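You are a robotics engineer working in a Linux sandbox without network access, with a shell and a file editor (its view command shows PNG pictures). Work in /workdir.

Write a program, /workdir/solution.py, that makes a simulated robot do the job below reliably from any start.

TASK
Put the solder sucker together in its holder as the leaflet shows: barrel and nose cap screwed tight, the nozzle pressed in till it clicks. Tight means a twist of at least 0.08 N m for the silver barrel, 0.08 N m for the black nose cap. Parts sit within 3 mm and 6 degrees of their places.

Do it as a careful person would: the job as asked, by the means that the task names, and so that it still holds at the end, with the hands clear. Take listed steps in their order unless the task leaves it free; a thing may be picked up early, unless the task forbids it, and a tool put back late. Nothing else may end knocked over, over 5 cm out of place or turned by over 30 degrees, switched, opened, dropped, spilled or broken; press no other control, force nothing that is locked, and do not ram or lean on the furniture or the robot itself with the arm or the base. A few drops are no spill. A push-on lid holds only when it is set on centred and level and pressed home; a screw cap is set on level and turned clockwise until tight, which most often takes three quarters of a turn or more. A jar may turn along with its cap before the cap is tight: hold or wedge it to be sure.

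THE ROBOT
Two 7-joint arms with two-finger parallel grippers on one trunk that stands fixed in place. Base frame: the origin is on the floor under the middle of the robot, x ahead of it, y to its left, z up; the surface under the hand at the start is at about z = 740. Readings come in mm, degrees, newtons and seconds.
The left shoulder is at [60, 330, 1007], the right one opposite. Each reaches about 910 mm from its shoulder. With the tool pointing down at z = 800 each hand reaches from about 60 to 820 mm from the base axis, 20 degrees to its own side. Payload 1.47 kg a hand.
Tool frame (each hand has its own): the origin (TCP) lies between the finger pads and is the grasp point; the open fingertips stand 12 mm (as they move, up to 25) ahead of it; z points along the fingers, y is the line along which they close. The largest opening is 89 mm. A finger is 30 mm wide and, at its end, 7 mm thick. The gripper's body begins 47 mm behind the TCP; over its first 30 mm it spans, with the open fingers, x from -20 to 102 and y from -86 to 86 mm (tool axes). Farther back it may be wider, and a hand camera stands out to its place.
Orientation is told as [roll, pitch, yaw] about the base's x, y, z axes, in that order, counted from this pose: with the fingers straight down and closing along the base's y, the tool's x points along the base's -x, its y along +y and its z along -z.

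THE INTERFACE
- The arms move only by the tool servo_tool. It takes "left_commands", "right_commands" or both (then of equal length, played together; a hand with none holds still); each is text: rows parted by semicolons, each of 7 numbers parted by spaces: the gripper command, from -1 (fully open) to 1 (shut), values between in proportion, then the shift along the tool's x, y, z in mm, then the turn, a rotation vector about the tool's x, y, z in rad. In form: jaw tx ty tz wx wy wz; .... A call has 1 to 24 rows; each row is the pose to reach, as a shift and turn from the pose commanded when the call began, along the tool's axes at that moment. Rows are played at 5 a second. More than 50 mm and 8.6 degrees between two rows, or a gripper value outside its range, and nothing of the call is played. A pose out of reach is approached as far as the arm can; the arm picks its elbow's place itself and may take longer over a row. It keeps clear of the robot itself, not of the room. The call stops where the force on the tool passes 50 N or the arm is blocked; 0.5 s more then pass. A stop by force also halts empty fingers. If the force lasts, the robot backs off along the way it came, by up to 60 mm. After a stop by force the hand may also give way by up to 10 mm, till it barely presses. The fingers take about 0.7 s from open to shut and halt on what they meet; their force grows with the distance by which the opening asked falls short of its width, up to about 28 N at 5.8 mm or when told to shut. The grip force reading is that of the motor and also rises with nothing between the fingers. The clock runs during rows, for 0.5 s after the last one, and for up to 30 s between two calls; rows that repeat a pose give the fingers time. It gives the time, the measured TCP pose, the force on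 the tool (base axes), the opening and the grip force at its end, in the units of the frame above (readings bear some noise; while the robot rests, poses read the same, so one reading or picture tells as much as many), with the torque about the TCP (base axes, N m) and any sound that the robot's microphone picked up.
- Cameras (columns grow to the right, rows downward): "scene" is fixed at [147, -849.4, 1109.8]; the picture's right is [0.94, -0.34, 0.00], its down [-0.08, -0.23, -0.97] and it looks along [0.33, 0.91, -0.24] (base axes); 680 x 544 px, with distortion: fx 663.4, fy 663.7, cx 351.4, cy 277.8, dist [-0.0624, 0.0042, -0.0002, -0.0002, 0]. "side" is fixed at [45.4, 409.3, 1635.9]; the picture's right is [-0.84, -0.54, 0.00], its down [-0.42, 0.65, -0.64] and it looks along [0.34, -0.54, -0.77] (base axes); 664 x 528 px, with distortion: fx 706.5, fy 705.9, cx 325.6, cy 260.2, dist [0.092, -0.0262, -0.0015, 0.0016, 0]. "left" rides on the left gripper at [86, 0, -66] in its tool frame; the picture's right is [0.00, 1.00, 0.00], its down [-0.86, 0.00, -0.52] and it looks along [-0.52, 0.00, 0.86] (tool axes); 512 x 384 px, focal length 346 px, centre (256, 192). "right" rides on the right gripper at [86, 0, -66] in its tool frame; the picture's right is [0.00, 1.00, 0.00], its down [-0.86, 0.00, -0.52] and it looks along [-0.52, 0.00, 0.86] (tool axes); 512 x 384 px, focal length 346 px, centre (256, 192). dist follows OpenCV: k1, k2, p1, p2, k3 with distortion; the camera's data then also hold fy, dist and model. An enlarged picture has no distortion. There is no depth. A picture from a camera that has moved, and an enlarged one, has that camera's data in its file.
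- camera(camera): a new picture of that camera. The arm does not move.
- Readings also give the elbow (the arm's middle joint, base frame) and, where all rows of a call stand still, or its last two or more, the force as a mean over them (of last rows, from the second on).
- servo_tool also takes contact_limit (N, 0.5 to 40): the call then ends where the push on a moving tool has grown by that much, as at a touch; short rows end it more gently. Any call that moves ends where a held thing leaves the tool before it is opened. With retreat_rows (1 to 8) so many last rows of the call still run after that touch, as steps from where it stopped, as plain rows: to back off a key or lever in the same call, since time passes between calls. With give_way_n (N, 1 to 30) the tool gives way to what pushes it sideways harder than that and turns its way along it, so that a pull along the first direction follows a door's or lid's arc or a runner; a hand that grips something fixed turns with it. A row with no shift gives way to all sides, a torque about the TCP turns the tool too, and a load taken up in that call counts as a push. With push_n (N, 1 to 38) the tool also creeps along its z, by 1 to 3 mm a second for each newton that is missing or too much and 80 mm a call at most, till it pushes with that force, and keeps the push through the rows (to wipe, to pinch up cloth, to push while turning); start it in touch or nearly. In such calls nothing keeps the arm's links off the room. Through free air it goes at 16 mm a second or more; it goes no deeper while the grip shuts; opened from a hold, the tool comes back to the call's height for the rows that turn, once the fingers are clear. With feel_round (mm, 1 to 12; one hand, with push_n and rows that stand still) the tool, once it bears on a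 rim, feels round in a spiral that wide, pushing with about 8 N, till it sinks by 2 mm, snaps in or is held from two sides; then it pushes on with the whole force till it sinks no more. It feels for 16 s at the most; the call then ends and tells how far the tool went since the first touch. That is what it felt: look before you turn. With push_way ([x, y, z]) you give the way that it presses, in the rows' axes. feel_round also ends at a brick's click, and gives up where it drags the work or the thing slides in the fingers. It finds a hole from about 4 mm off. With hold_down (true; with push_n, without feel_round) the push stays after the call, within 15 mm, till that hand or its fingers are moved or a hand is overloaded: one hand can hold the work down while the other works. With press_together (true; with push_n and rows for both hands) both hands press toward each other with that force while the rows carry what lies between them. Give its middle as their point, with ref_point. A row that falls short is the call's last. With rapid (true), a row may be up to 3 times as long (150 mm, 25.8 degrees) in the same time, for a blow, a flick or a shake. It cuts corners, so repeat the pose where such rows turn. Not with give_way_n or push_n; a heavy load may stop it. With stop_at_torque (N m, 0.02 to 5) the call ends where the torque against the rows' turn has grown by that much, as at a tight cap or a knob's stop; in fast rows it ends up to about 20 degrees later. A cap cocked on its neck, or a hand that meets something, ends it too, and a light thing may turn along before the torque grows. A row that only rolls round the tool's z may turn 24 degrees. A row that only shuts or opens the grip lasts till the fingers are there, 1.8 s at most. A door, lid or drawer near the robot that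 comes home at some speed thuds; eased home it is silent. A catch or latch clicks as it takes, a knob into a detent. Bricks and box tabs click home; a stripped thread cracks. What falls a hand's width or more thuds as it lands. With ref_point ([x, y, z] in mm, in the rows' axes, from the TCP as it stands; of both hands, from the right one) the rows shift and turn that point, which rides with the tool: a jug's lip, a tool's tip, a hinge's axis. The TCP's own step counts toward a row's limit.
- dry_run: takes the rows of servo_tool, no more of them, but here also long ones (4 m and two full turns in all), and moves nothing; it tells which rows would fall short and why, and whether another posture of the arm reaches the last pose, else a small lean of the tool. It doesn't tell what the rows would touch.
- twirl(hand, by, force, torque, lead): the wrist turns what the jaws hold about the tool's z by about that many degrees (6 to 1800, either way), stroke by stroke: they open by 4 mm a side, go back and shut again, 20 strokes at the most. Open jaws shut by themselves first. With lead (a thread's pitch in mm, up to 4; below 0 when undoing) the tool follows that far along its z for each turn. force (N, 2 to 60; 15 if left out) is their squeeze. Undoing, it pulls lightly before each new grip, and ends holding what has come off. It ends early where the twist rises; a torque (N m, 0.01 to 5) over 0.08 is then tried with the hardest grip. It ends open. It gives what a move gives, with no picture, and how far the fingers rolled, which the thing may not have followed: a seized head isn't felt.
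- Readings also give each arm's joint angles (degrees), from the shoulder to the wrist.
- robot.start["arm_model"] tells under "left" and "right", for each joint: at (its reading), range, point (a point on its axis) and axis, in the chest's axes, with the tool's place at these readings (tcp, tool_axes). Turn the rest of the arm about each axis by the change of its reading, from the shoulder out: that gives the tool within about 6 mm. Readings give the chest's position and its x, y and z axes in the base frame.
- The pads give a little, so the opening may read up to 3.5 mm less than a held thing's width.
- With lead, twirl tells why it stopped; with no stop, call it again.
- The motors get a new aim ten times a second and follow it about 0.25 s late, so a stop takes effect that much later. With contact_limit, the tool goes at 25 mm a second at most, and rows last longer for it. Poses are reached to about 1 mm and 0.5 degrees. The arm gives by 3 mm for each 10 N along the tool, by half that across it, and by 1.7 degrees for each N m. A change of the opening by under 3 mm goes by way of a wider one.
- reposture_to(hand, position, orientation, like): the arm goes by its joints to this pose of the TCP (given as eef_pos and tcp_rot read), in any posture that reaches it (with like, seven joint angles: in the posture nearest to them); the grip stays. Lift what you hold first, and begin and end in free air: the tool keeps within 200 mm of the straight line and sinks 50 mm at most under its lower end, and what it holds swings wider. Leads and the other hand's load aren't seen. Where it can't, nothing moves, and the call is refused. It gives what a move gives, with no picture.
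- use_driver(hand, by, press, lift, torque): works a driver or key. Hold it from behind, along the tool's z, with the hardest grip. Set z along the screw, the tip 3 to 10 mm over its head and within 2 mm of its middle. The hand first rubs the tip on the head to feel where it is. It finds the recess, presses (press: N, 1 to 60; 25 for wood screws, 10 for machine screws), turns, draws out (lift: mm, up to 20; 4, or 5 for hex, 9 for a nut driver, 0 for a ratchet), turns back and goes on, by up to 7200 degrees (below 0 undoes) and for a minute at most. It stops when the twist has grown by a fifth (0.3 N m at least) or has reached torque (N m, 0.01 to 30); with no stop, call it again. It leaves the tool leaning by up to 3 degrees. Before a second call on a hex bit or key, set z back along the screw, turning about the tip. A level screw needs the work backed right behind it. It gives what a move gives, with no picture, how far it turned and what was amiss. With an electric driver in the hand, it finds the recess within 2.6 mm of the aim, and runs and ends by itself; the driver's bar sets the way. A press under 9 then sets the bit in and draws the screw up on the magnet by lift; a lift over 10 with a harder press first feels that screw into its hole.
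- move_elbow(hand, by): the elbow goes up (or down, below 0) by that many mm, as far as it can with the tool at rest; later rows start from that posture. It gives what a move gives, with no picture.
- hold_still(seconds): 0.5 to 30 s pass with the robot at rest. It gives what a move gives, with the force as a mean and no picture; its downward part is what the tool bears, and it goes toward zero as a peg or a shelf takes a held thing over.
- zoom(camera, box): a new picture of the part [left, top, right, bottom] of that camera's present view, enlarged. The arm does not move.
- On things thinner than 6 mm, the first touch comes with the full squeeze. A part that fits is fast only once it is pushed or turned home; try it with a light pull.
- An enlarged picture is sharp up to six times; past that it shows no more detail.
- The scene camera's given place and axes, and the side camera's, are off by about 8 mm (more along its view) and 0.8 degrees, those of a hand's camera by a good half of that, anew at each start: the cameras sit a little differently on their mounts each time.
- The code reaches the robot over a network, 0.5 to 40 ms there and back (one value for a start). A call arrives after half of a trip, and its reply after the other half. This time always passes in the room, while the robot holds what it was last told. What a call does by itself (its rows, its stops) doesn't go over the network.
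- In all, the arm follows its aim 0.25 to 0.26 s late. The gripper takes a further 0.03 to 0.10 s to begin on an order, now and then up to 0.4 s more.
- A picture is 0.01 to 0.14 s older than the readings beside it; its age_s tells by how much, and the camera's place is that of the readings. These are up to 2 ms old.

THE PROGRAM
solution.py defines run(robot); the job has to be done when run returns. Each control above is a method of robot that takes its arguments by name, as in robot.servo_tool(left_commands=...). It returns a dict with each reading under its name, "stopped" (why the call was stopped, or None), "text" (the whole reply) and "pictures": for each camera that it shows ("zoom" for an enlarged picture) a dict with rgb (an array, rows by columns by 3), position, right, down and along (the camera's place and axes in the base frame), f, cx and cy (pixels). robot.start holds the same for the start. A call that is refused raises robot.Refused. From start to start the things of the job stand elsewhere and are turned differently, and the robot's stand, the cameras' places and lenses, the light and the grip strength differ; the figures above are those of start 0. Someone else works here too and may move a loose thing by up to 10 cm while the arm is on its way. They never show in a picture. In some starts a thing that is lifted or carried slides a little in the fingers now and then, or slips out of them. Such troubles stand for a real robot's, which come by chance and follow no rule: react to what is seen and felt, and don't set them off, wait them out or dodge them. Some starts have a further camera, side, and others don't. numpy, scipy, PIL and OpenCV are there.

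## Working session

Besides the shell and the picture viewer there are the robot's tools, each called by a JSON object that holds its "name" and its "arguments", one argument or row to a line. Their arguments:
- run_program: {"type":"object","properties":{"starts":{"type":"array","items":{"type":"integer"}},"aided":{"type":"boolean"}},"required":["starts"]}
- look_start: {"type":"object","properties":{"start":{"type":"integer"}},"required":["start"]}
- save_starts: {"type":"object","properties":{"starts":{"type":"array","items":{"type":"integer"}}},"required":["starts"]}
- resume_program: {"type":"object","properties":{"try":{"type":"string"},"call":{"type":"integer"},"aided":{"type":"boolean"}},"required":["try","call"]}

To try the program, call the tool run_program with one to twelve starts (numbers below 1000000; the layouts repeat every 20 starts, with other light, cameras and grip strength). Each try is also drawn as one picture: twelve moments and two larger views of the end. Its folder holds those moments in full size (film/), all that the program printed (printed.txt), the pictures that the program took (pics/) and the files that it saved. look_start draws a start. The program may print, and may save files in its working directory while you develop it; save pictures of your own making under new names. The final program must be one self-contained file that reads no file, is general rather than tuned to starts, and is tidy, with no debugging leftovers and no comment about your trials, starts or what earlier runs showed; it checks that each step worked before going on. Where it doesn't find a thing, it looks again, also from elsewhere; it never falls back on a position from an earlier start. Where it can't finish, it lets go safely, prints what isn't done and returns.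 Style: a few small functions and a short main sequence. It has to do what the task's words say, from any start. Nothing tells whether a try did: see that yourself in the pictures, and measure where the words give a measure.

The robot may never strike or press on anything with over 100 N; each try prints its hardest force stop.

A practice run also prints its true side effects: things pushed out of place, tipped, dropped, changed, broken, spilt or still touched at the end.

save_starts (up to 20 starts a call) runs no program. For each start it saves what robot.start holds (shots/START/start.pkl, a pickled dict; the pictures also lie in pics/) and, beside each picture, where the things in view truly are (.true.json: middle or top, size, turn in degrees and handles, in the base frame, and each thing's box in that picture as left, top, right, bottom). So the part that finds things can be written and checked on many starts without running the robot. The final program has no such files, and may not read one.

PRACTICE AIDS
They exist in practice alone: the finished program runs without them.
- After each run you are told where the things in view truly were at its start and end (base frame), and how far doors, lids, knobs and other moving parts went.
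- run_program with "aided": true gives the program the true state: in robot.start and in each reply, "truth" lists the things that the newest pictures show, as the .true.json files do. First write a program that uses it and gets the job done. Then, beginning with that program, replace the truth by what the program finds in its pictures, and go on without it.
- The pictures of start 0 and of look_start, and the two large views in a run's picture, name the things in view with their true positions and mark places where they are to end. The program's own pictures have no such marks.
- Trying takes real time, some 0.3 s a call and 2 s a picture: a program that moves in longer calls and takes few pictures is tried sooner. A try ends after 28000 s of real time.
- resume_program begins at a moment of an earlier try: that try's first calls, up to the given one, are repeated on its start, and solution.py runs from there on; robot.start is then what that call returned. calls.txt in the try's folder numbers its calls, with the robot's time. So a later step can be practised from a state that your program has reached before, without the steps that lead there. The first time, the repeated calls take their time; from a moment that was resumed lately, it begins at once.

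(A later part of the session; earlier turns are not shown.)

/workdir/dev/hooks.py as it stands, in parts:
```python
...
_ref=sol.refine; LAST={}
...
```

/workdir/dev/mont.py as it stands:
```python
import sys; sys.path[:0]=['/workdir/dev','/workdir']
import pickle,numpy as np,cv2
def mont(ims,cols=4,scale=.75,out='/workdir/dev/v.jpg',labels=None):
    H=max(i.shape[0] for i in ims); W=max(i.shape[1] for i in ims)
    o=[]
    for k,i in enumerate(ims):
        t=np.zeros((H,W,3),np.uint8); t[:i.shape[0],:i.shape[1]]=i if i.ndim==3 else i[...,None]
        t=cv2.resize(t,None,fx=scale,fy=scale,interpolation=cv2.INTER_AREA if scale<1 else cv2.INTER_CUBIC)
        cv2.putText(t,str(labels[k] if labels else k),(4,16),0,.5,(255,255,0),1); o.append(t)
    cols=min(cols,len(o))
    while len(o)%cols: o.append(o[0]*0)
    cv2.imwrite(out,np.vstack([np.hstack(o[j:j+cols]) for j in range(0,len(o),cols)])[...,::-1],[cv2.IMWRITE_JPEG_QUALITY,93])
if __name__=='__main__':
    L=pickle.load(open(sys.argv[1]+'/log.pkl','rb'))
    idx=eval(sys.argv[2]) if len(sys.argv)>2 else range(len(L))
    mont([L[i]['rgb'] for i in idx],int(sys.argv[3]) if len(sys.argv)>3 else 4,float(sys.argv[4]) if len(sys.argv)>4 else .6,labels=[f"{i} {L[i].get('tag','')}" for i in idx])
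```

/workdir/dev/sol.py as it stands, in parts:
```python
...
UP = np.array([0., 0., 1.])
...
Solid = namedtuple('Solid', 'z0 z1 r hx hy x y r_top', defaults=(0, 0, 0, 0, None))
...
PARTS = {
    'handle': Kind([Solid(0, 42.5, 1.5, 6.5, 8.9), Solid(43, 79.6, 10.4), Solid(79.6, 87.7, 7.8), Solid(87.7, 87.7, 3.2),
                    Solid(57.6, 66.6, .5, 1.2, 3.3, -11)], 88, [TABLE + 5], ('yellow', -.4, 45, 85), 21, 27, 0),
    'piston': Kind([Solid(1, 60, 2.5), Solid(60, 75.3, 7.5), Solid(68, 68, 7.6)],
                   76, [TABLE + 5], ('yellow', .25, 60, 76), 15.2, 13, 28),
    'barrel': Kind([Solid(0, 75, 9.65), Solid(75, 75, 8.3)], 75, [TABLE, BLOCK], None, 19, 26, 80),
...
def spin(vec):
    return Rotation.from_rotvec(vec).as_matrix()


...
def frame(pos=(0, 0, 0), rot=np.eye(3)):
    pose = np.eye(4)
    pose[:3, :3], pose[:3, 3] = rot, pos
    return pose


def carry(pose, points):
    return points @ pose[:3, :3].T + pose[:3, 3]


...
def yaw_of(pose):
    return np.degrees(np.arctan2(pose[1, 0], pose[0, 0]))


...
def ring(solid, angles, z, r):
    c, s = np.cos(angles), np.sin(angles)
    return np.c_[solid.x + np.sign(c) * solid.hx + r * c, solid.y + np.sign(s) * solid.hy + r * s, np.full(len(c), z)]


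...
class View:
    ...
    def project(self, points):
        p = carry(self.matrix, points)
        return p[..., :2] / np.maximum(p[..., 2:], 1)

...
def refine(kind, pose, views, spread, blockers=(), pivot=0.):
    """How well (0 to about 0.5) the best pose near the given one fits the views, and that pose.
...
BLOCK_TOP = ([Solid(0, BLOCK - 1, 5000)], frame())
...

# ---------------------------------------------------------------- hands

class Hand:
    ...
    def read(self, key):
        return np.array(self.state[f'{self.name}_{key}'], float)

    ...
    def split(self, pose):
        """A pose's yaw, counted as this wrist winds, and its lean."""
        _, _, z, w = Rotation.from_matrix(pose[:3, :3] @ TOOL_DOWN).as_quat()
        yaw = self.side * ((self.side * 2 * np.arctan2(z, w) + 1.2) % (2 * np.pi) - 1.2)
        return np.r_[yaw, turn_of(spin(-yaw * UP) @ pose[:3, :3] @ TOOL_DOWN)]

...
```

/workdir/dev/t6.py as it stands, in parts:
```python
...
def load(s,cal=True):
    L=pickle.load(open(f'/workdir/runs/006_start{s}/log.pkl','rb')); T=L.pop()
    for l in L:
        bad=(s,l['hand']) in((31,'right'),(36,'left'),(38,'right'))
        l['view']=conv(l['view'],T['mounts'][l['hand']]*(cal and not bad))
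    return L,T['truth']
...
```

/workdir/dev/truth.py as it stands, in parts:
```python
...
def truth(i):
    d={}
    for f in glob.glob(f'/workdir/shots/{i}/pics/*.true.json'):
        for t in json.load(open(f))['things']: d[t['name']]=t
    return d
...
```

```bash
cd /workdir; sed -n 400,800p dev/sol.py; cat dev/hooks.py dev/wrap.py
```

```text
    def zoom(self, box):
        return self.robot.zoom(camera=self.name, box=[int(v) for v in box])['pictures']['zoom']

    def look(self, at, half):
        """An enlarged picture of what lies within half of a point."""
        c = spin(self.mount[3:]) @ CAM_AXES @ (carry(np.linalg.inv(self.pose), at) - CAM_AT - self.mount[:3])
        size = np.clip(half * 346 / c[2], 33, 192) * np.array([4 / 3, 1])
        middle = np.clip(c[:2] / c[2] * 346 + [256, 192], size, [512, 384] - size)
        return View(self.zoom([*(middle - size), *(middle + size)]), self)

    def panorama(self):
        """The part of the view that is free of the fingers, enlarged three times."""
        canvas, f = np.zeros((768, 1536, 3), np.uint8), 3 * 345.8
        for left, top in ((left, top) for left in (0, 170, 341) for top in (0, 128)):
            pic = self.zoom([left, top, left + 171, top + 128])
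            k = f / pic['f']
            warp = np.array([[k, 0, 767.5 - k * (pic['cx'] - .5)], [0, k, 575.5 - k * (pic['cy'] - .5)]])
            cv2.warpAffine(pic['rgb'], warp, (1536, 768), canvas, borderMode=cv2.BORDER_TRANSPARENT)
        return View(dict(pic, rgb=canvas, f=f, cx=768, cy=576), self)


def camera_pose(eye, yaw, dip):
    """The tool's pose that puts its camera there, looking that way."""
    rot = attitude(yaw, dip - CAM_DIP)
    return frame(eye - rot @ CAM_AT, rot)


def calibrate(hand, tip):
    """Finds how the hand's camera really sits, from seven views of the nozzle's tip; gives the tip's place."""
    views, pixels, guess = [], [], np.r_[tip, hand.mount]

    def errors(x):
        for view in views:
            view.set_mount(x[3:])
        misses = [(v.project(x[:3]) - p) * np.linalg.norm(x[:3] - v.pos) / v.f for v, p in zip(views, pixels)]
        return np.r_[np.ravel(misses), (x[:3] - tip) * .003, x[3:6] * .01, x[6:] * 10]

    for yaw, pitch, offset in ((0, 0, (0, 0, 130)), (0, 0, (-10, 55, 90)), (0, 0, (10, -55, 90)), (60, 0, (0, 0, 170)),
                               (120, 20, (0, 0, 100)), (120, -15, (-20, 0, 100)), (180, 0, (0, 0, 90))):
        rot = attitude(yaw * hand.side, pitch)
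        hand.move(frame(guess[:3] - rot @ offset, rot))
        view = hand.look(guess[:3], 22)
        pixel = bore_of_nozzle(view, guess[:3])
        if pixel is None:
            return None
        views.append(view)
        pixels.append(pixel)
        guess = least_squares(errors, guess, x_scale='jac').x
    if abs(errors(guess)[:14]).max() > .5:
        return None
    hand.mount = guess[3:]
    return guess[:3]


# ---------------------------------------------------------------- the job

class Bench:
    """The two hands and what is known of the things."""

    def __init__(self, robot):
        self.state = dict(robot.start)
        self.left, self.right = self.hands = [Hand(robot, name, self.state) for name in ('left', 'right')]
        self.middle = .3 * (self.left.pos[1] + self.right.pos[1])
        self.loose, self.done = {}, []
        self.holder = self.stack = None

    def other(self, hand):
        return self.left if hand is self.right else self.right

    def overview(self, shift=0.):
        """Four pictures that cover the bench."""
        views = []
        for hand in self.hands:
            hand.park('work')
        for dip in (88, 62):
            for hand in self.hands:
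                hand.move(camera_pose([440 + shift, self.middle + hand.side * 130, 1200], 0, dip))
            views += [hand.panorama() for hand in self.hands]
        for hand in self.hands:
            hand.park('work')
        return views

    def calibrate(self):
        """Calibrates both cameras on the nozzle and gives an overview."""
        waiting = list(self.hands)
        for shift in (0, -50, 50, 0):
            views = self.overview(shift)
            for _, pose in search(PARTS['nozzle'], views, upright(PARTS['nozzle']), 8, 4):
                tip = carry(pose, UP * PARTS['nozzle'].height)
                while waiting and tip is not None:
                    tip = calibrate(waiting[0], tip)
                    waiting[0].park('work')
                    waiting = waiting[tip is not None:]
                if not waiting:
                    for view in views:
                        view.set_mount(getattr(self, view.hand).mount)
                    return views
        raise Trouble('the nozzle was not found')

    def note(self, views):
        """Notes the likeliest places of the parts that are still loose."""
        self.loose = {name: [pose for _, pose in search(kind, views, upright(kind))]
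                      for name, kind in PARTS.items() if name not in self.done}

    def built(self):
        """What has been put together so far."""
        solids = [s._replace(z0=s.z0 + PARTS[name].seat, z1=s.z1 + PARTS[name].seat)
                  for name in self.done if name not in ('spring', 'filter') for s in PARTS[name].solids]
        return Kind(solids, max([32.3] + [s.z1 for s in solids]))

    def things(self, but=None):
        """Solids and poses of all that stands on the bench."""
        return [(HOLDER.solids, self.holder), (self.built().solids, self.stack)] + [
            (PARTS[name].solids, poses[0]) for name, poses in self.loose.items() if name != but and poses]

    def clear_height(self):
        return max(self.stack[2, 3] + self.built().height, TABLE + 95) + 25


def upright(kind):
    return [frame(UP * z) for z in kind.rests]


def find_holder(bench, views):
    hand = bench.right
    for _, pose in search(HOLDER, views, [frame(UP * TABLE, spin(UP * np.radians(yaw))) for yaw in (0,)]):
        top, near = carry(pose, UP * 25), []
        for yaw in (0, -80, -160):
            hand.move(frame(top + UP * 120, attitude(yaw)))
            near.append(hand.look(top, 50))
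        score, pose = refine(HOLDER, pose, near, (2, 2, .5, 0, 0, 3))
        if score > .2:
            bench.holder, bench.stack = pose, raised(pose, 7.7)
            return
    raise Trouble('the holder was not found')


def plan_grasp(bench, hand, name, pose):
    """The tool's pose for taking an upright part that leaves the most room to its neighbours."""
    kind = PARTS[name]
    angles = np.arange(16) * np.pi / 8 + .01
    others = np.vstack([carry(place, ring(s, angles, z, s.r)) for solids, place in bench.things(name)
                        for s in solids for z in np.arange(s.z1, s.z0 - 1, -5)])
    lean = tipped(UP, pose[:3, 2])
    choices = []
    yaws = yaw_of(pose) * hand.side + np.array([0, 12, 24, 180]) if name == 'handle' else np.arange(-60, 106, 15)
    for yaw in yaws[yaws > hand.least_yaw(pose[:3, 3])] * hand.side:
        for pitch in (0, -8, 8, -16, 16, -24, 24, -32):
            rot = lean @ attitude(yaw, pitch)
            low = max(kind.height - kind.depth, BLOCK + 2 + 15 * np.sin(np.radians(abs(pitch))) - pose[2, 3])
            grasp = frame(carry(pose, UP * low) - TIP * rot[:, 2], rot)
            room = gap_to(gripper(kind.width + 12), grasp, others).min()
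            choices.append((min(room, 6) + min(room, 15) / 2 - abs(pitch) / 4 - abs(yaw - yaws[0] * hand.side * (name == 'handle')) / 60, grasp))
    return max(choices, key=lambda c: c[0])[1]


def inspect(bench, hand, name, pose):
    """Measures a loose part from close by; gives its pose, or None if it isn't there."""
    kind, views = PARTS[name], []
    middle, grasp = carry(pose, UP * kind.height * .6), plan_grasp(bench, hand, name, pose)
    yaw = np.degrees(hand.split(grasp)[0])
    for turn in (60 * hand.side * (1 if yaw * hand.side < 45 else -1), 0):
        goal = frame([*middle[:2], bench.clear_height() + TIP], attitude(yaw + turn))
        hand.move(goal)
        views.append(hand.look(middle, kind.height * .3 + 22))
    sunk = TABLE + 2 < pose[2, 3] < BLOCK - 2
    lean = 2 if name == 'piston' else .5 * sunk
    blockers = bench.things(name) + [BLOCK_TOP] * bool(sunk)
    starts = [pose @ frame(rot=spin(UP * np.radians(a))) for a in range(0, 360, 15 if name == 'handle' else 360)]
    score, pose = max((refine(kind, start, views, (3, 3, .3, lean, lean, 5 * (name == 'handle')), blockers, kind.height)
                       for start in starts), key=lambda fit: fit[0])
    return pose if score > .22 else None


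def pick(bench, name):
    """Takes a part; gives the hand and the part's pose in it."""
    kind = PARTS[name]
    for pose in list(bench.loose[name]):
        far = [max(hand.reach(pose[:3, 3]), hand.reach(bench.holder[:3, 3])) for hand in bench.hands]
        hand = bench.right if far[1] < max(far[0], 670) else bench.left
        bench.other(hand).park('watch')
        hand.park('work')
        pose = inspect(bench, hand, name, pose)
        if pose is not None:
            break
    else:
        raise Trouble(f'the {name} was not found')
    grasp = plan_grasp(bench, hand, name, pose)
    hand.grip(kind.width + 12)
    hand.move(raised(grasp, max(hand.pos[2] - grasp[2, 3], 0)))
    hand.move(raised(grasp, kind.depth + 8))
    hand.settle(raised(grasp, kind.depth + 8), 1.5)
    if hand.slide(grasp, contact_limit=5):
        raise Trouble(f'the fingers met something on the way to the {name}')
    hand.settle(grasp)
    hand.grip(kind.width - 3)
    gap = hand.grip(0)
    if not -4 < gap - kind.width < 2:
        raise Trouble(f'the fingers closed to {gap} mm on the {name}')
    held = np.linalg.inv(hand.pose) @ pose
    hand.move(frame(pose[:3, 2] * 28) @ hand.pose, step=8)
    hand.move(raised(hand.pose, bench.clear_height() - (hand.pose @ held)[2, 3]))
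    return hand, held


def aligned(hand, held, target, keyed):
    """The tool's pose that brings a held part to the target; unless it is keyed, with the least turn."""
    if not keyed:
        now = hand.pose @ held
        target = frame(target[:3, 3], tipped(now[:3, 2], target[:3, 2]) @ now[:3, :3])
    return target @ np.linalg.inv(held)


def measure(bench, hand, name, held):
    """Measures the held part and what it is to go into, with both cameras; gives the part's pose in the hand."""
    kind, built = PARTS[name], bench.built()
    part = hand.pose @ held
    views = [h.look(carry(part, UP * kind.height / 2), kind.height * .5 + 12) for h in bench.hands]
    score, part = refine(kind, part, views, (1.5, 1.5, 1.5, 1, 1, 2 * (name == 'handle')), [hand.body], kind.height - kind.depth / 2)
    if score < .12:
        raise Trouble(f'the {name} is not in the fingers')
    if bench.done:
        views = [h.look(carry(bench.stack, UP * (built.height - 35)), 50) for h in bench.hands]
        blockers = [hand.body, (kind.solids, part), (HOLDER.solids, bench.holder)]
        score, bench.stack = refine(built, bench.stack, views, (.7, .7, 1, .8, .8, 1), blockers, 40)
    return np.linalg.inv(hand.pose) @ part


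def lower(hand, held, axis, mouth, deepest):
    """Feels the held part down an axis, through a mouth at that height; tells whether it went in."""
    aims = [np.zeros(2)] * 3 + [r * np.array([np.cos(a), np.sin(a)]) for r in (.6, 1.2) for a in np.arange(5) * 2.5 + r]
    force = np.zeros(3)
    for step in range(150):
        *aside, height = (np.linalg.inv(axis) @ hand.pose @ held)[:3, 3]
        miss, inside = aims[0] - aside, height < mouth - 2.2
        print('dbg', np.round(aside, 1), round(height - mouth, 1), force.round(1))
        if inside and (height < deepest + .6 or force[2] > 6):
            return True
        if force[2] > 6:
            aims, down = aims[1:], -force[2] / 3 - 1.5
            if not aims:
                break
        elif inside or height > mouth + 3:
            down = min(np.clip(abs(height - mouth) / 2, 2, 4), height - deepest + .3)
        else:
            down = 0 if height > mouth + .5 and np.linalg.norm(miss) > .5 and step % 4 else 1.5
        force = hand.nudge(axis[:3, :3] @ np.r_[.7 * miss + .1 * force[:2], -down]) @ axis[:3, :3]
    return False


def insert(bench, hand, name, held):
    """Carries the part to the holder and sets it in."""
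    kind, watcher, keyed = PARTS[name], bench.other(hand), name == 'handle'
    mouth = bench.built().height
    pitch = np.degrees(np.arcsin((hand.pose @ held)[:3, 2] @ hand.pose[:3, 0]))
    hand.move(frame([*bench.stack[:2, 3], hand.pos[2]], attitude(0, pitch)))
    for _ in range(3):
        hand.move(aligned(hand, held, bench.stack @ frame(UP * (mouth + 14)), keyed))
        dip = 22 if mouth < 120 else 6
        way = np.array([0, watcher.side * np.cos(np.radians(dip)), np.sin(np.radians(dip))])
        watcher.move(camera_pose(carry(bench.stack, UP * (mouth + 10)) + 270 * way, 270 * watcher.side, dip))
        held = measure(bench, hand, name, held)
        hand.move(aligned(hand, held, bench.stack @ frame(UP * (mouth + 8)), keyed))
        fingertips = carry(np.linalg.inv(held), UP * TIP)[2]
        deepest = kind.seat - 1 if name in SCREWED else max(kind.seat - 1, mouth + 1 - fingertips)
        if lower(hand, held, bench.stack, mouth, deepest):
            return held
        hand.move(raised(hand.pose, 10))
    raise Trouble(f'the {name} does not go in')


def screw(bench, hand, name):
    """Takes a new hold on the sucker's axis and turns the part till it is tight."""
    kind = PARTS[name]
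    hand.grip(kind.width + 10)
    bench.other(hand).park('watch')
    rot = tipped(UP, bench.stack[:3, 2]) @ attitude(0)
    hold = frame(carry(bench.stack, UP * (kind.seat + THREAD + kind.height - kind.depth + TIP)), rot)
    hand.move(hold)
    hand.settle(hold, .4)
    for _ in range(3):
        hand.state.update(hand.robot.twirl(hand=hand.name, by=1260, force=20, torque=TORQUE, lead=1))
        if 'rose to the torque' in hand.state['text']:
            return
    raise Trouble(f'the {name} does not get tight')


def press(bench, hand):
    """Pushes the held nozzle down till it clicks."""
    for _ in range(20):
        force = hand.nudge(-bench.stack[:3, 2] * 1.2)
        print('dbg press', hand.pos, force)
        if 'click' in hand.state['text']:
            hand.nudge(bench.stack[:3, 2] * max(force[2], 0) / 3.3)
            return
        if force[2] > 38:
            break
    hand.nudge(bench.stack[:3, 2] * max(force[2], 0) / 3.3)
    raise Trouble('the nozzle does not click')


def seated(bench, hand, name):
    """Looks whether the part sits in its place."""
    kind, watcher = PARTS[name], bench.other(hand)
    place = bench.stack @ frame(UP * kind.seat)
    top = carry(place, UP * kind.height)
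    hand.move(raised(hand.pose, 45))
    watcher.move(camera_pose(top + 270 * np.array([0, watcher.side * .9, .44]), 270 * watcher.side, 26))
    views = [h.look(top - UP * 15, 35) for h in bench.hands]
    score, pose = refine(kind, place, views, (.7, .7, 1.5, 1, 1, 2), [hand.body] + bench.things(name), kind.height)
    return True


SCREWED, THREAD, TORQUE = ('barrel', 'cap'), 3., .15


def run(robot):
    bench = Bench(robot)
    views = bench.calibrate()
    find_holder(bench, views)
    bench.note(views)
    for name, kind in PARTS.items():
        hand, held = pick(bench, name)
        held = insert(bench, hand, name, held)
        if name in SCREWED:
            screw(bench, hand, name)
        if name == 'nozzle':
            press(bench, hand)
        hand.grip(kind.width + 12)
        seated(bench, hand, name)
        bench.done.append(name)
        del bench.loose[name]
    for hand in bench.hands:
        hand.park(hand.role)
import sys,os,time,pickle,traceback,re
import numpy as np,cv2
import sol
from sol import *
np.set_printoptions(precision=2,suppress=True,linewidth=220)
F=None; N=[0]; CALLS=[0]; FITS=[]
def pr(*a):
    print(*a,file=F,flush=True)
def overlay(v,solids,pose,blockers=()):
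    im=v.rgb.copy()
    for u in v.project(carry(pose,outline(solids,pose,v.pos,1.5,blockers)[0])):
        if abs(u).max()<5000: cv2.circle(im,tuple(np.rint(u*16).astype(int).tolist()),12,(255,0,0),-1,cv2.LINE_AA,4)
    return im
def kname(kind):
    return next((n for n,k in list(PARTS.items())+[('holder',HOLDER)] if k is kind),'stack')
def fp(p): return f'{p[:3,3]} rot{np.degrees(turn_of(p[:3,:3])).round(1)}'
def save(im,tag):
    os.makedirs('d',exist_ok=True); N[0]+=1; cv2.imwrite(f'd/{N[0]:03d}_{tag}.jpg',im[...,::-1]); return N[0]
_ref=sol.refine; LAST={}
def flush():
    if LAST:
        kind,pose,views,spread,blockers,pivot,s,p=LAST['x']; LAST.clear()
        ids=[save(overlay(v,kind.solids,p,blockers),kname(kind)) for v in views if v.rgb.shape[1]<1000]
        d=np.linalg.inv(pose)@p
        pr(f'  fit {kname(kind)} {s:.2f} foot {p[:3,3]} axis {np.degrees(p[:2,2])} yaw {yaw_of(p):.1f} | moved {d[:3,3]} top {carry(d,UP*kind.height)-UP*kind.height} pics {ids}')
        if ids: FITS.append(dict(name=kname(kind),kind=kind,pose=pose,views=views,spread=spread,blockers=blockers,pivot=pivot,score=s,result=p,ids=ids))
def ref(kind,pose,views,spread,blockers=(),pivot=0.):
    s,p=_ref(kind,pose,views,spread,blockers,pivot)
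    if LAST and (LAST['x'][2] is not views or LAST['x'][0] is not kind): flush()
    if not LAST or s>LAST['x'][6]: LAST['x']=(kind,pose,views,spread,blockers,pivot,s,p)
    return s,p
sol.refine=ref
_se=sol.search
def se(kind,views,*a,**k):
    flush(); r=_se(kind,views,*a,**k); pr('  search',kname(kind),[(round(float(s),2),*p[:3,3].round().astype(int).tolist()) for s,p in r]); return r
sol.search=se
_cal=sol.calibrate
def cal(h,tip):
    r=_cal(h,tip); pr('  calib',h.name,tip,r,h.mount[:3]); return r
sol.calibrate=cal
def lp(*a):
    flush()
    if a[0]=='dbg': print(*a[1:],end='; ',file=F); return
    pr('>>',*a)
    if not str(a[0]).startswith(('insert','t:','dbg')) and len(str(a[0]))<200: print(*a)
sol.print=lp
class Spy:
    def __init__(s,r): s.r=r; s.start=r.start; s.Refused=r.Refused; s.f=open('c.txt','w')
    def __getattr__(s,n):
        def f(**k):
            flush(); CALLS[0]+=1
            o=getattr(s.r,n)(**k)
            if n in('zoom','camera'): return o
            h=k.get('hand') or ('left' if 'left_commands' in k else 'right')
            rows=k.get(h+'_commands','').split(';')
            lines=[l for l in o['text'].split('\n') if not re.match(r'(t:|left.|right.|chest|picture)',l)]
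            msg=f"#{CALLS[0]} t{o.get('t')} {n} {h} n{len(rows)} { {a:b for a,b in k.items() if 'comm' not in a and a not in('hand','like')} } -> {o.get(h+'_eef_pos')} {o.get(h+'_tcp_rot')} F{o.get(h+'_contact_force')} T{o.get(h+'_wrist_torque')} gap {o.get(h+'_finger_gap')} {o.get(h+'_grasp_force')} {' '.join(lines)[:400]}"
            print(msg,o.get(h+'_joint angles'),file=s.f,flush=True)
            if o['stopped'] or n not in('servo_tool','reposture_to') or re.search('sound|heard|click|thud|reach|crack',o['text']): pr(msg)
            return o
        return f
def run(robot,main=None):
    global F
    F=open('o.txt','w'); t=time.time()
    try: (main or sol.run)(Spy(robot))
    except Exception as e:
        flush(); pr(traceback.format_exc()); print('EXC',repr(e))
    flush(); pr('real',round(time.time()-t),'calls',CALLS[0])
    for f in FITS:
        for v in f['views']: v.fields={}
    pickle.dump(FITS,open('fits.pkl','wb'))
import sys; sys.path.insert(0,'/workdir/dev')
from hooks import run
```

```bash
cd /workdir; ls start0/pics runs/014_start0 runs/014_start0/d | head -80; cat dev/m.py dev/t7.py; cut -c1-260 runs/014_start0/o.txt | head -50
```

```text
runs/014_start0:
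c.txt
calls.txt
d
film
film.png
fits.pkl
o.txt
pics
printed.txt
solution.py

runs/014_start0/d:
001_holder.jpg
002_holder.jpg
003_holder.jpg
004_handle.jpg
005_handle.jpg
006_handle.jpg
007_handle.jpg
008_handle.jpg
009_handle.jpg
010_handle.jpg
011_handle.jpg

start0/pics:
000_left.json
000_left.png
000_right.json
000_right.png
000_scene.json
000_scene.png
000_side.json
000_side.png
import sys,glob,cv2
from mont import mont
d=glob.glob(f'/workdir/runs/{sys.argv[1]}*')[0]; fs=[]
for i in eval(sys.argv[2]):
    fs+=glob.glob(f'{d}/d/{i:03d}_*') if i>0 else glob.glob(f'{d}/pics/{-i:03d}_*.png')+glob.glob(f'{d}/pics/{-i:03d}_*.jpg')
mont([cv2.imread(f)[...,::-1] for f in fs],int(sys.argv[3]) if len(sys.argv)>3 else 4,float(sys.argv[4]) if len(sys.argv)>4 else .6,labels=[f.split('/')[-1][:-4] for f in fs])
import pickle,sys,glob
from hooks import *; from mont import mont
ims=[]
for f in pickle.load(open(glob.glob(f'/workdir/runs/{sys.argv[1]}*')[0]+'/fits.pkl','rb')):
    if f['name']=='spring':
        K=PARTS['spring']
        for k in range(3):
            s,p=refine(K,f['pose'],f['views'],f['spread'],f['blockers'],f['pivot']); print(round(s,2),(np.linalg.inv(f['pose'])@p)[:3,3],np.degrees(p[:2,2]))
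        for v in f['views']:
            key=[k for k in v.fields][-1]; sc=v.f/np.linalg.norm(p[:3,3]-v.pos)
            ims+=[overlay(v,K.solids,p,f['blockers']),np.uint8(np.clip(v.channel('wiry',sc,key[2])*100,0,255))]
mont(ims,4,.7)
  search nozzle [(0.14, 275, 44, 760), (0.12, 413, 72, 760), (0.11, 560, 135, 760), (0.11, 444, 90, 760)]
  calib left [275.   43.5 788. ] [274.14  45.55 788.4 ] [ 2.86  1.22 -4.76]
  calib right [274.14  45.55 788.4 ] [274.16  45.57 787.46] [  2.17  -3.48 -10.34]
  search holder [(0.37, 436, -100, 740), (0.11, 478, 243, 740), (0.11, 436, -68, 740)]
  fit holder 0.40 foot [ 434.91 -100.24  739.33] axis [0. 0.] yaw -0.0 | moved [-0.59  0.26 -0.67] top [-0.59  0.26 -0.67] pics [1, 2, 3]
  search handle [(0.28, 378, -2, 745), (0.05, 676, -188, 745), (0.03, 388, 15, 745)]
  search piston [(0.16, 416, 82, 745), (0.13, 395, 4, 745), (0.08, 341, -9, 745)]
  search barrel [(0.32, 545, 8, 740), (0.23, 378, -2, 766), (0.21, 378, 0, 740)]
  search spring [(0.29, 563, 129, 740), (0.19, 557, 126, 766), (0.11, 694, -32, 766)]
  search filter [(0.32, 329, 4, 766), (0.13, 394, -10, 766), (0.12, 388, -21, 740)]
  search cap [(0.44, 306, 69, 766), (0.16, 432, -99, 766), (0.16, 304, 74, 740)]
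  search nozzle [(0.1, 364, -15, 760), (0.1, 442, 88, 760), (0.09, 420, -114, 760)]
  fit handle 0.42 foot [378.35  -0.95 744.11] axis [-0.15  0.1 ] yaw -168.5 | moved [ 0.01 -0.57 -0.89] top [ 0.19 -0.79 -0.89] pics [4, 5]
  fit handle 0.27 foot [ 429.55 -100.41  793.97] axis [1.81 0.49] yaw 0.1 | moved [-3.29 -0.37  0.25] top [-0.55  0.43  0.21] pics [6, 7]
[-0.7  0. ] 7.5 [0. 0. 0.]; [-0.4 -0.1] 4.2 [-0.2 -0.1 -0.4]; [ 0.6 -0.5] 3.3 [-0.3 -0.2 -0.3]; [-0.3 -0.1] 0.6 [-0.2  0.2 -0.4]; [-0.5 -0.1] -0.2 [-0.  -0.2  0.4]; [0.1 0.3] -0.2 [-1.3 -1.9  5.1]; [0.2 0.4] -0.2 [-1.1 -2.8  7.1]; [-0.3 -1.1] 0.3 [ 0.5  0.1 -0
[-0.3  1. ] 7.4 [0. 0. 0.]; [-0.7 -0.2] 4.6 [-0.1  0.4 -0.4]; [ 0.1 -0.8] 2.4 [ 0.1  0.1 -0.4]; [0.5 0.2] 3.4 [-0.   0.3  0.1]; [-0.1 -0.6] 1.4 [-0.2 -0.  -0.5]; [1.8 0.1] 1.2 [-0.7 -1.1  3.7]; [0.7 0. ] 1.1 [ 0.5 -0.2  2.6]; [0.2 0.3] 1.1 [ 0.8 -0.4  2.7]; [0
[-0.1 -0.9] 8.5 [0. 0. 0.]; [0.1 0.1] 5.3 [-0.1 -0.1 -0.3]; [ 1.1 -0. ] 2.3 [-0.2  0.1  0. ]; [ 0.1 -0.1] 2.0 [-0.3  0.1  0.1]; [ 0.2 -0.1] 1.5 [-0.1 -0.5  1.9]; [0.3 0.1] 1.4 [-0.7 -0.7  5.2]; [0.4 0.1] 1.4 [ 0.4 -0.7  6.5]; [-0.5 -0.2] 1.4 [ 1.1 -0.2  2.8]; 
  File "/workdir/dev/hooks.py", line 65, in run
    try: (main or sol.run)(Spy(robot))
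         ~~~~~~~~~~~~~~~~~^^^^^^^^^^^^
  File "/workdir/dev/sol.py", line 724, in run
    held = insert(bench, hand, name, held)
  File "/workdir/dev/sol.py", line 669, in insert
    raise Trouble(f'the {name} does not go in')
sol.Trouble: the handle does not go in

real 278 calls 332
```

View /workdir/start0/pics/000_side.png

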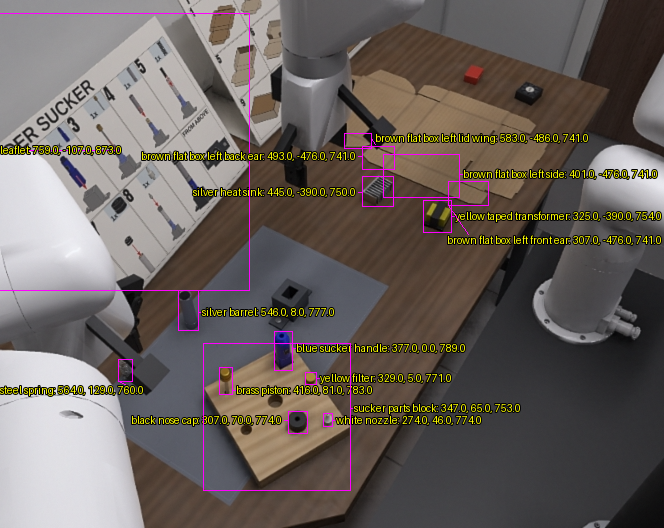

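```bash
cd /workdir/dev; python m.py 014_start0 "[4,5,6,7]" 4 .7; cat t6.py; cat truth.py; cat ../shots/0/pics/*side*true.json | head -c 2500
```

```text
import sys,pickle,time
from sol import *
import core
def conv(v,mount):
    n=View.__new__(View); n.__dict__.update(v.__dict__); n.tool=frame(v.tcp,v.tool); n.fields={}; n.set_mount(mount); return n
def load(s,cal=True):
    L=pickle.load(open(f'/workdir/runs/006_start{s}/log.pkl','rb')); T=L.pop()
    for l in L:
        bad=(s,l['hand']) in((31,'right'),(36,'left'),(38,'right'))
        l['view']=conv(l['view'],T['mounts'][l['hand']]*(cal and not bad))
    return L,T['truth']
S=(20,21,25,29,30,31,32,35,36,37,38,39)
if __name__=='__main__':
  for s in S:
    L,T=load(s,False); V=[l['view'] for l in L[:4]]; t=time.time()
    f=search(PARTS['nozzle'],V,upright(PARTS['nozzle']),8,4)
    print(s,[(round(a,2),round(np.linalg.norm(p[:2,3]-T['nozzle'][:2]))) for a,p in f],round(time.time()-t,1))
import json,glob,pickle
def truth(i):
    d={}
    for f in glob.glob(f'/workdir/shots/{i}/pics/*.true.json'):
        for t in json.load(open(f))['things']: d[t['name']]=t
    return d
def start(i): return pickle.load(open(f'/workdir/shots/{i}/start.pkl','rb'))
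if __name__=='__main__':
    for i in range(20):
        d=truth(i); s=start(i)
        print('==',i,s['left_eef_pos'],s['right_eef_pos'],s['left_tcp_rot'],s['right_tcp_rot'],s['chest position'],s['chest axes'][0],s['pictures']['scene']['position'],s['pictures']['side']['position'] if 'side' in s['pictures'] else None)
        for k,t in d.items():
            if 'size' in t: print('   ',k,t['centre'],t['size'],t['yaw'],t['tilt'],t['foot_top_z'])
{"time_s": 0.0, "things": [{"name": "blue sucker handle", "centre": [377.0, 0.0, 789.0], "size": [21.0, 24.0, 88.0], "yaw": -115.0, "tilt": 0, "foot_top_z": [745.0, 833.0], "box": [274, 331, 292, 370]}, {"name": "brass piston", "centre": [416.0, 81.0, 783.0], "size": [15.0, 15.0, 76.0], "yaw": -115.0, "tilt": 2, "foot_top_z": [745.0, 821.0], "box": [219, 367, 232, 394]}, {"name": "steel spring", "centre": [564.0, 129.0, 760.0], "size": [14.0, 14.0, 40.0], "yaw": -52.0, "tilt": 0, "foot_top_z": [740.0, 780.0], "box": [118, 359, 132, 381]}, {"name": "yellow filter", "centre": [329.0, 5.0, 771.0], "size": [15.0, 15.0, 10.0], "yaw": 112.0, "tilt": 0, "foot_top_z": [766.0, 776.0], "box": [305, 372, 316, 384]}, {"name": "silver barrel", "centre": [546.0, 8.0, 777.0], "size": [19.0, 19.0, 75.0], "yaw": -5.0, "tilt": 0, "foot_top_z": [740.0, 815.0], "box": [178, 290, 198, 330]}, {"name": "black nose cap", "centre": [307.0, 70.0, 774.0], "size": [25.0, 25.0, 16.0], "yaw": -177.0, "tilt": 0, "foot_top_z": [766.0, 782.0], "box": [288, 411, 307, 433]}, {"name": "white nozzle", "centre": [274.0, 46.0, 774.0], "size": [12.0, 12.0, 28.0], "yaw": -115.0, "tilt": 0, "foot_top_z": [760.0, 788.0], "box": [323, 413, 332, 426]}, {"name": "sucker parts block", "centre": [347.0, 65.0, 753.0], "size": [140.0, 160.0, 26.0], "yaw": -115.0, "tilt": 0, "foot_top_z":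 [740.0, 766.0], "box": [203, 343, 350, 490]}, {"name": "silver heat sink", "centre": [445.0, -390.0, 750.0], "size": [50.0, 30.0, 20.0], "yaw": -95.0, "tilt": 0, "foot_top_z": [740.0, 760.0], "box": [362, 176, 393, 206]}, {"name": "yellow taped transformer", "centre": [325.0, -390.0, 754.0], "size": [42.0, 35.0, 28.0], "yaw": -84.0, "tilt": 0, "foot_top_z": [740.0, 768.0], "box": [423, 200, 451, 232]}, {"name": "leaflet", "centre": [759.0, -107.0, 873.0], "size": [420.0, 193.0, 265.0], "yaw": -85.0, "tilt": 0, "foot_top_z": [740.0, 1005.0], "box": [-11, 13, 249, 290]}, {"name": "brown flat box left side", "centre": [401.0, -476.0, 741.0], "moves": "turns", "axis": [1.0, 0.0, 0.0], "pivot": [401.0, -498.0, 741.0], "now": 0.0, "shut_open": [90.0, 0.0], "box": [383, 154, 459, 197]}, {"name": "brown flat box left back ear", "centre": [493.0, -476.0, 741.0], "handles": [[512.0, -485.0, 741.0]], "moves": "turns", "axis": [0.0, -1.0, 0.0], "pivot": [467.0, -475.0, 741.0], "now": 0.0, "shut_open": [90.0, 0.0], "box": [362, 146, 394, 169]}, {"name": "brown flat box left front ear", "centre": [307.0, -476.0, 741.0], "handles": [[28
```

View /workdir/dev/v.jpg

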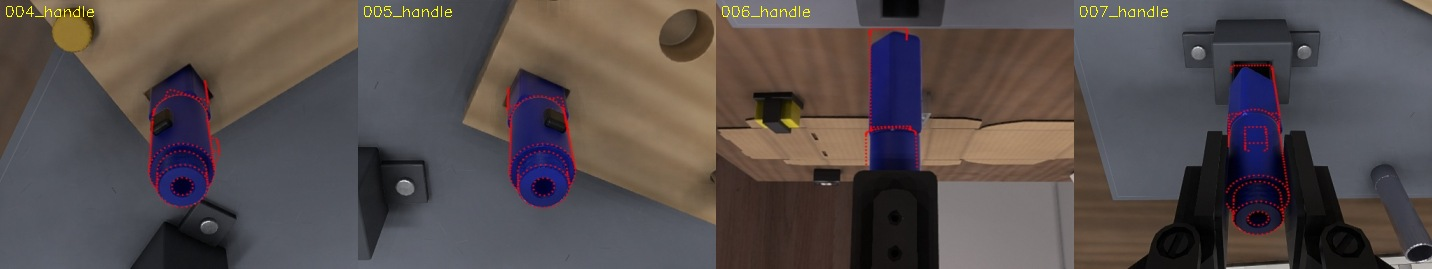

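```bash
cd /workdir; tail -n 22 runs/014_start5/o.txt | cut -c1-2600; echo; grep -n "snap" runs/014_start8/o.txt | cut -c1-400
```

```text
>> dbg press [538.8 -99.1 939.3] [-0.27 -0.21 19.88]
>> dbg press [539.7 -99.2 939.1] [-0.75 -0.1  21.56]
>> dbg press [539.7 -99.2 939.1] [-0.71 -0.06 21.57]
>> dbg press [540.  -99.3 938.6] [-0.46 -0.55 23.77]
>> dbg press [540.3 -99.5 938.5] [-0.46 -0.13 24.57]
>> dbg press [540.7 -99.5 938.4] [-0.93 -0.49 25.71]
>> dbg press [540.5 -98.9 936.5] [-0.71 -0.19 26.63]
>> dbg press [541.3 -99.  936.5] [-1.73 -0.47 28.  ]
>> dbg press [541.1 -98.8 936.5] [-1.56 -0.6  29.58]
>> dbg press [541.5 -99.1 936.4] [-1.67 -0.57 30.87]
Traceback (most recent call last):
  File "/workdir/dev/hooks.py", line 65, in run
    try: (main or sol.run)(Spy(robot))
         ~~~~~~~~~~~~~~~~~^^^^^^^^^^^^
  File "/workdir/dev/sol.py", line 728, in run
    press(bench, hand)
    ~~~~~^^^^^^^^^^^^^
  File "/workdir/dev/sol.py", line 699, in press
    raise Trouble('the nozzle does not click')
sol.Trouble: the nozzle does not click

real 478 calls 447

46:#429 t747.8 servo_tool right n3 {} -> [435.8, 0.5, 939.2] [0.3, 0.6, -0.3] F[-0.8, -0.1, 8.9] T[0.0, 0.02, 0.0] gap 11.6 27.7 heard: snap
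```

```bash
cd /workdir; tail -n 42 runs/014_start5/o.txt | head -n 21 | cut -c1-2600; echo; sed -n 36,50p runs/014_start8/o.txt | cut -c1-2400
```

```text
[0.1 0.5] 7.7 [0. 0. 0.]; [-0.1  0.5] 4.2 [ 0.  -0.3 -0.4]; [ 0.3 -0.4] 2.4 [ 0. -0.  0.]; [-0.3  0.5] 1.3 [-0.2 -0.2  0.1]; [-0.1  0.5] 1.3 [ 0.3  0.2 -0.1]; [ 0.1 -0.6] -1.0 [-0.1 -0.4 -0.3]; [ 0.4 -0.4] -1.6 [-0.1  0.3 -0. ]; [-0.3  0.3] -3.7 [-0.1 -0.1  0. ];   fit filter 0.00 foot [535.19 -99.85 892.16] axis [-0.16 -0.03] yaw 0.8 | moved [-0. -0.  0.] top [-0.  0.  0.] pics [42, 43]
  fit cap 0.47 foot [538.34  70.01 766.33] axis [0. 0.] yaw 0.0 | moved [-0.66 -0.49  0.33] top [-0.66 -0.49  0.33] pics [44, 45]
  fit cap 0.36 foot [ 535.11 -100.39  917.45] axis [ 1.36 -0.8 ] yaw 0.0 | moved [ 0.07 -0.   -0.68] top [ 0.45 -0.22 -0.69] pics [46, 47]
  fit stack 0.47 foot [ 535.32 -100.08  748.05] axis [-0.24  0.07] yaw 0.6 | moved [-0.27 -0.31 -0.11] top [-0.48 -0.02 -0.11] pics [48, 49]
[-0.4  0.3] 8.2 [0. 0. 0.]; [ 0.3 -0.4] 3.7 [ 0.  -0.  -0.1]; [ 0.3 -0.5] 1.8 [ 0.1  0.  -0.1]; [-0.3  0.3] 1.5 [-0.3  0.2  0.2]; [-0.5  0.3] 0.6 [-0.1 -0.3  0. ]; [-0.5  0.5] -1.7 [ 0.1  0.1 -0.2]; [ 0.4 -0.4] -2.5 [ 0.  -0.2 -0.2]; [-0.3  0.4] -5.1 [-0.2  0.3 -0.5]; [0.7 0.4] -5.3 [-0.9  1.4  3.1]; [1.  0.3] -5.3 [-0.4  0.9  6.3]; #374 t670.2 twirl right n1 {'by': 1260, 'force': 20, 'torque': 0.15, 'lead': 1} -> [533.9, -97.8, 927.4] [0.8, 0.6, -142.6] F[0.7, 0.4, -0.5] T[-0.01, -0.03, -0.02] gap 38.0 0.0 fingers rolled: 1091.0 strokes: 8 stopped: the twist at the wrist rose to the torque asked for
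  fit cap 0.38 foot [535.45 -99.92 895.18] axis [-1.13 -0.93] yaw 1.5 | moved [ 0.74 -0.04  0.13] top [ 0.49 -0.31  0.13] pics [50, 51]
  fit nozzle 0.50 foot [404.36  59.03 760.11] axis [0.11 0.06] yaw -0.0 | moved [0.36 0.53 0.11] top [0.42 0.56 0.11] pics [52, 53]
  fit nozzle 0.28 foot [534.49 -99.09 925.39] axis [ 0.07 -0.42] yaw -0.5 | moved [ 0.15  0.64 -0.22] top [ 0.27  0.36 -0.22] pics [54, 55]
  fit stack 0.48 foot [535.23 -99.79 748.1 ] axis [ 0.17 -0.13] yaw -0.2 | moved [-0.09  0.29  0.05] top [ 1.07 -0.29  0.04] pics [56, 57]
[0.6 0.6] 6.9 [0. 0. 0.]; [0.1 0.2] 4.1 [-0.   0.2  0.1]; [0.  0.2] 1.7 [ 0.1 -0.2  0. ]; [-0.3  0.3] 0.6 [0.1 0.1 0.3]; [-0.3  0.2] 0.1 [-0.3 -0.   1.6]; [ 0.6 -0.8] -0.7 [-0.2  0.2  2.5]; [0.9 0.1] -1.4 [-0.2  0.3  4.7]; [0.6 0.8] -1.8 [-0.2  0.1  6.1]; [-1.1 -0.3] -1.7 [-0.1  0.2  1.1]; [0.2 0.3] -1.7 [0.3 0.2 2.9]; [ 0.4 -0.1] -1.8 [-0.3  0.1  5.1]; [ 0.8 -0.1] -1.8 [-0.2  0.5  6.5]; [-1.2 -0.3] -1.9 [0.1 0.3 2.5]; [-0.8 -0.1] -2.0 [-0.3 -0.3  4.3]; [0.3 0.6] -1.9 [-0.3 -0.2  6.7]; [-0.5 -0. ] -1.8 [-0.1 -0.1  0.7]; [0.6 0.6] -2.0 [-0.1  0.   2.1]; [1.1 0.4] -1.8 [-0.4 -0.1  5.4]; [1.1 0.3] -2.8 [-0.3  0.2  7.1]; >> dbg press [ 537.  -100.1  943.1] [-0.16  0.28  8.05]
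>> dbg press [ 537.  -100.6  942.6] [-0.25 -0.13  9.32]
>> dbg press [ 537.7 -100.3  942.7] [-0.38  0.37  9.6 ]
#430 t745.9 servo_tool right n3 {} -> [537.4, -100.1, 940.2] [0.2, -0.6, -0.3] F[0.1, 0.2, 8.0] T[-0.02, -0.02, 0.02] gap 12.2 28.1 heard: snap
>> dbg press [ 537.4 -100.1  940.2] [-0.09 -0.15  9.26]
>> dbg press [ 537.3 -100.4  939.8] [ 0.   -0.1   9.21]
>> dbg press [ 537.6 -100.5  939.7] [-0.32  0.13 11.05]
>> dbg press [537.6 -99.7 939.7] [-0.71 -0.13 12.46]
>> dbg press [538.2 -99.6 939.9] [-0.63 -0.09 14.47]
>> dbg press [538.5 -99.4 939.8] [-0.76 -0.42 16.98]
>> dbg press [538.5 -99.4 939.8] [-0.55 -0.33 17.41]
>> dbg press [538.8 -99.1 939.3] [-0.27 -0.21 19.88]

  fit stack 0.50 foot [435.23   0.38 747.57] axis [-0.05 -0.1 ] yaw -1.7 | moved [ 0.33 -0.1  -0.12] top [ 0.19  0.17 -0.12] pics [48, 49]
[-0.2 -0. ] 7.5 [0. 0. 0.]; [ 0.  -0.1] 4.3 [0.1 0.3 0.3]; [-0.9  0.2] 1.6 [ 0.   0.4 -0.2]; [ 0. -0.] 1.6 [-0.1  0.2  0.3]; [ 0. -0.] 1.7 [ 0.   0.3 -0.3]; [ 0.  -0.4] -0.9 [ 0.2 -0.2 -0.1]; [-0.6  1.4] -2.3 [ 0.1 -0.2 -0.2]; [-0.3  0.2] -4.6 [ 0.   0.3 -0.3]; [-0.2 -0.2] -4.7 [-0.2  1.1  4.1]; [ 0.6 -0.7] -5.0 [-0.8  1.1  7.2]; #376 t648.7 twirl left n1 {'by': 1260, 'force': 20, 'torque': 0.15, 'lead': 1} -> [435.3, -0.2, 926.1] [0.0, -0.1, -45.8] F[-0.9, 0.3, 0.6] T[0.0, -0.01, 0.01] gap 37.7 0.1 fingers rolled: 950.0 strokes: 6
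#377 t672.5 twirl left n1 {'by': 1260, 'force': 20, 'torque': 0.15, 'lead': 1} -> [434.1, -1.0, 924.9] [0.0, -0.2, 33.7] F[-0.1, 0.5, 1.2] T[-0.03, 0.0, 0.01] gap 37.3 0.0 fingers rolled: 148.0 strokes: 3 stopped: the twist at the wrist rose to the torque asked for
  fit cap 0.36 foot [435.46  -0.04 894.21] axis [-0.84  0.87] yaw -3.1 | moved [ 0.37 -0.15 -0.36] top [ 0.14  0.11 -0.37] pics [50, 51]
  fit nozzle 0.50 foot [457.78 120.98 759.34] axis [ 0.13 -0.03] yaw 0.0 | moved [-0.22 -0.52 -0.66] top [-0.16 -0.53 -0.66] pics [52, 53]
  fit nozzle 0.27 foot [436.18  -0.6  926.19] axis [-0.45 -0.01] yaw -0.5 | moved [ 0.53 -0.14  0.35] top [ 0.3  -0.08  0.35] pics [54, 55]
  fit stack 0.48 foot [435.08  -0.14 747.63] axis [ 0.21 -0.07] yaw -1.5 | moved [-0.14 -0.53  0.06] top [ 0.61 -0.43  0.06] pics [56, 57]
[-0.5  1.3] 8.5 [0. 0. 0.]; [-0.5  0.4] 4.0 [ 0.3  0.2 -0.2]; [ 0.2 -0.1] 1.9 [ 0.2  0.1 -0. ]; [-0.8  0.5] 1.1 [ 0.3 -0.1  0. ]; [ 0.4 -0.1] 1.3 [ 0.3  0.1 -0.5]; [0.4 0.1] 0.3 [-0.  -0.1  1.3]; [ 0.1 -0.6] -0.5 [-0.1  0.1  2.8]; [-0.2  0.5] -1.1 [-0.1  0.1  5.2]; [1.2 0.3] -1.4 [0.  0.  6.2]; [-0.4 -0.2] -1.4 [ 0.1 -0.1  1. ]; [-0.3 -0.1] -1.5 [0.4 0.3 2.2]; [0.2 0. ] -1.6 [ 0.1 -0.3  5.3]; [-0.4 -0.1] -2.2 [0.1 0.4 6.5]; >> dbg press [435.5  -0.1 942.5] [0.04 0.29 8.13]
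>> dbg press [435.4   0.2 942.4] [-0.25 -0.08  8.61]
>> dbg press [435.9  -0.1 941.9] [-0.12 -0.15  9.85]
#429 t747.8 servo_tool right n3 {} -> [435.8, 0.5, 939.2] [0.3, 0.6, -0.3] F[-0.8, -0.1, 8.9] T[0.0, 0.02, 0.0] gap 11.6 27.7 heard: snap
>> dbg press [435.8   0.5 939.2] [-0.21  0.13  8.19]
>> dbg press [436.1  -0.2 939.2] [-0.21  0.02  8.84]
>> dbg press [436.    0.1 939.1] [ 0.04 -0.08 12.27]
>> dbg press [436.    0.4 939. ] [-0.17  0.02 14.  ]
```

```bash
cd /workdir/dev; python - <<'E'
import re
s=open('sol.py').read()
s=s.replace('''# ---------------------------------------------------------------- hands
''','''def face_button(pose, views):
    """The handle's pose, turned about its axis to where its black button shows; None if it doesn't."""
    angles = np.arange(120) * np.pi / 60
    total, voters = 0, .5
    for view in views:
        blue = view.rgb[..., 2].astype(np.float32) - view.rgb[..., 1]
        rings = np.array([carry(pose, ring(Solid(0, 0, 0), angles + np.pi, z, 10.4)) for z in (46, 48, 59, 62, 72, 75)])
        pixels = view.project(rings).astype(np.float32)
        below, level, above = cv2.remap(blue, pixels, None, cv2.INTER_LINEAR).reshape(3, 2, -1).mean(1)
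        out, sight = rings[2] - carry(pose, UP * 59), view.pos - rings[2]
        seen = (out * sight).sum(1) > 1.5 * np.linalg.norm(sight, axis=1)
        total, voters = total + seen * np.clip(1 - level / np.maximum((below + above) / 2, 10), 0, 1), voters + seen
    dark = np.mean([np.roll(total / voters, k) for k in range(-7, 8)], 0)
    return pose @ frame(rot=spin(UP * angles[dark.argmax()])) if dark.max() > .3 else None


# ---------------------------------------------------------------- hands
''')
open('sol.py','w').write(s)
E
cat > t8.py <<'E'
import pickle,glob,sol
from hooks import *; import t6
from truth import truth
K=PARTS['handle']
def test(tag,pose,V,ty,bl):
    s,p=sol._ref(K,pose,V,(3,3,.3,.5,.5,0),bl,88) if hasattr(sol,'_ref') else refine(K,pose,V,(3,3,.3,.5,.5,0),bl,88)
    q=face_button(p,V)
    if q is None: print(tag,'none'); return
    s2,r=refine(K,q,V,(1,1,.3,.5,.5,4),bl,88)
    print(tag,round(s,2),'coarse',round(yaw_of(q)-ty),'fine',round(s2,2),round(yaw_of(r)-ty,1))
for d in sorted(glob.glob('../runs/014*')):
    f=[f for f in pickle.load(open(d+'/fits.pkl','rb')) if f['name']=='handle'][0]
    n=int(d.split('start')[1]); test(d,frame(f['pose'][:3,3]),f['views'],truth(n)['blue sucker handle']['yaw']+90,f['blockers'])
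for s in t6.S:
    L,T=t6.load(s); t=truth(s%20)['blue sucker handle']
    test(s,frame([*t['centre'][:2],745]),[l['view'] for l in L[18:20]],t['yaw']+90,[BLOCK_TOP])
E
python t8.py
```

```text
../runs/014_start0 0.37 coarse 1 fine 0.41 -0.1
../runs/014_start11 0.39 coarse 5 fine 0.43 0.3
../runs/014_start5 0.39 coarse -2 fine 0.43 1.0
../runs/014_start8 0.41 coarse -2 fine 0.42 -0.3
20 0.34 coarse -2 fine 0.42 -0.4
21 0.36 coarse 0 fine 0.42 0.5
25 0.36 coarse -2 fine 0.43 -0.7
29 0.38 coarse 1 fine 0.42 0.6
30 0.35 coarse -3 fine 0.43 -0.3
31 0.36 coarse 5 fine 0.42 3.0
32 0.34 coarse -2 fine 0.43 -0.2
35 0.34 coarse -4 fine 0.43 -0.3
36 none
37 0.44 coarse 1 fine 0.44 0.3
38 0.35 coarse 3 fine 0.41 0.4
39 0.4 coarse 1 fine 0.42 0.1
```

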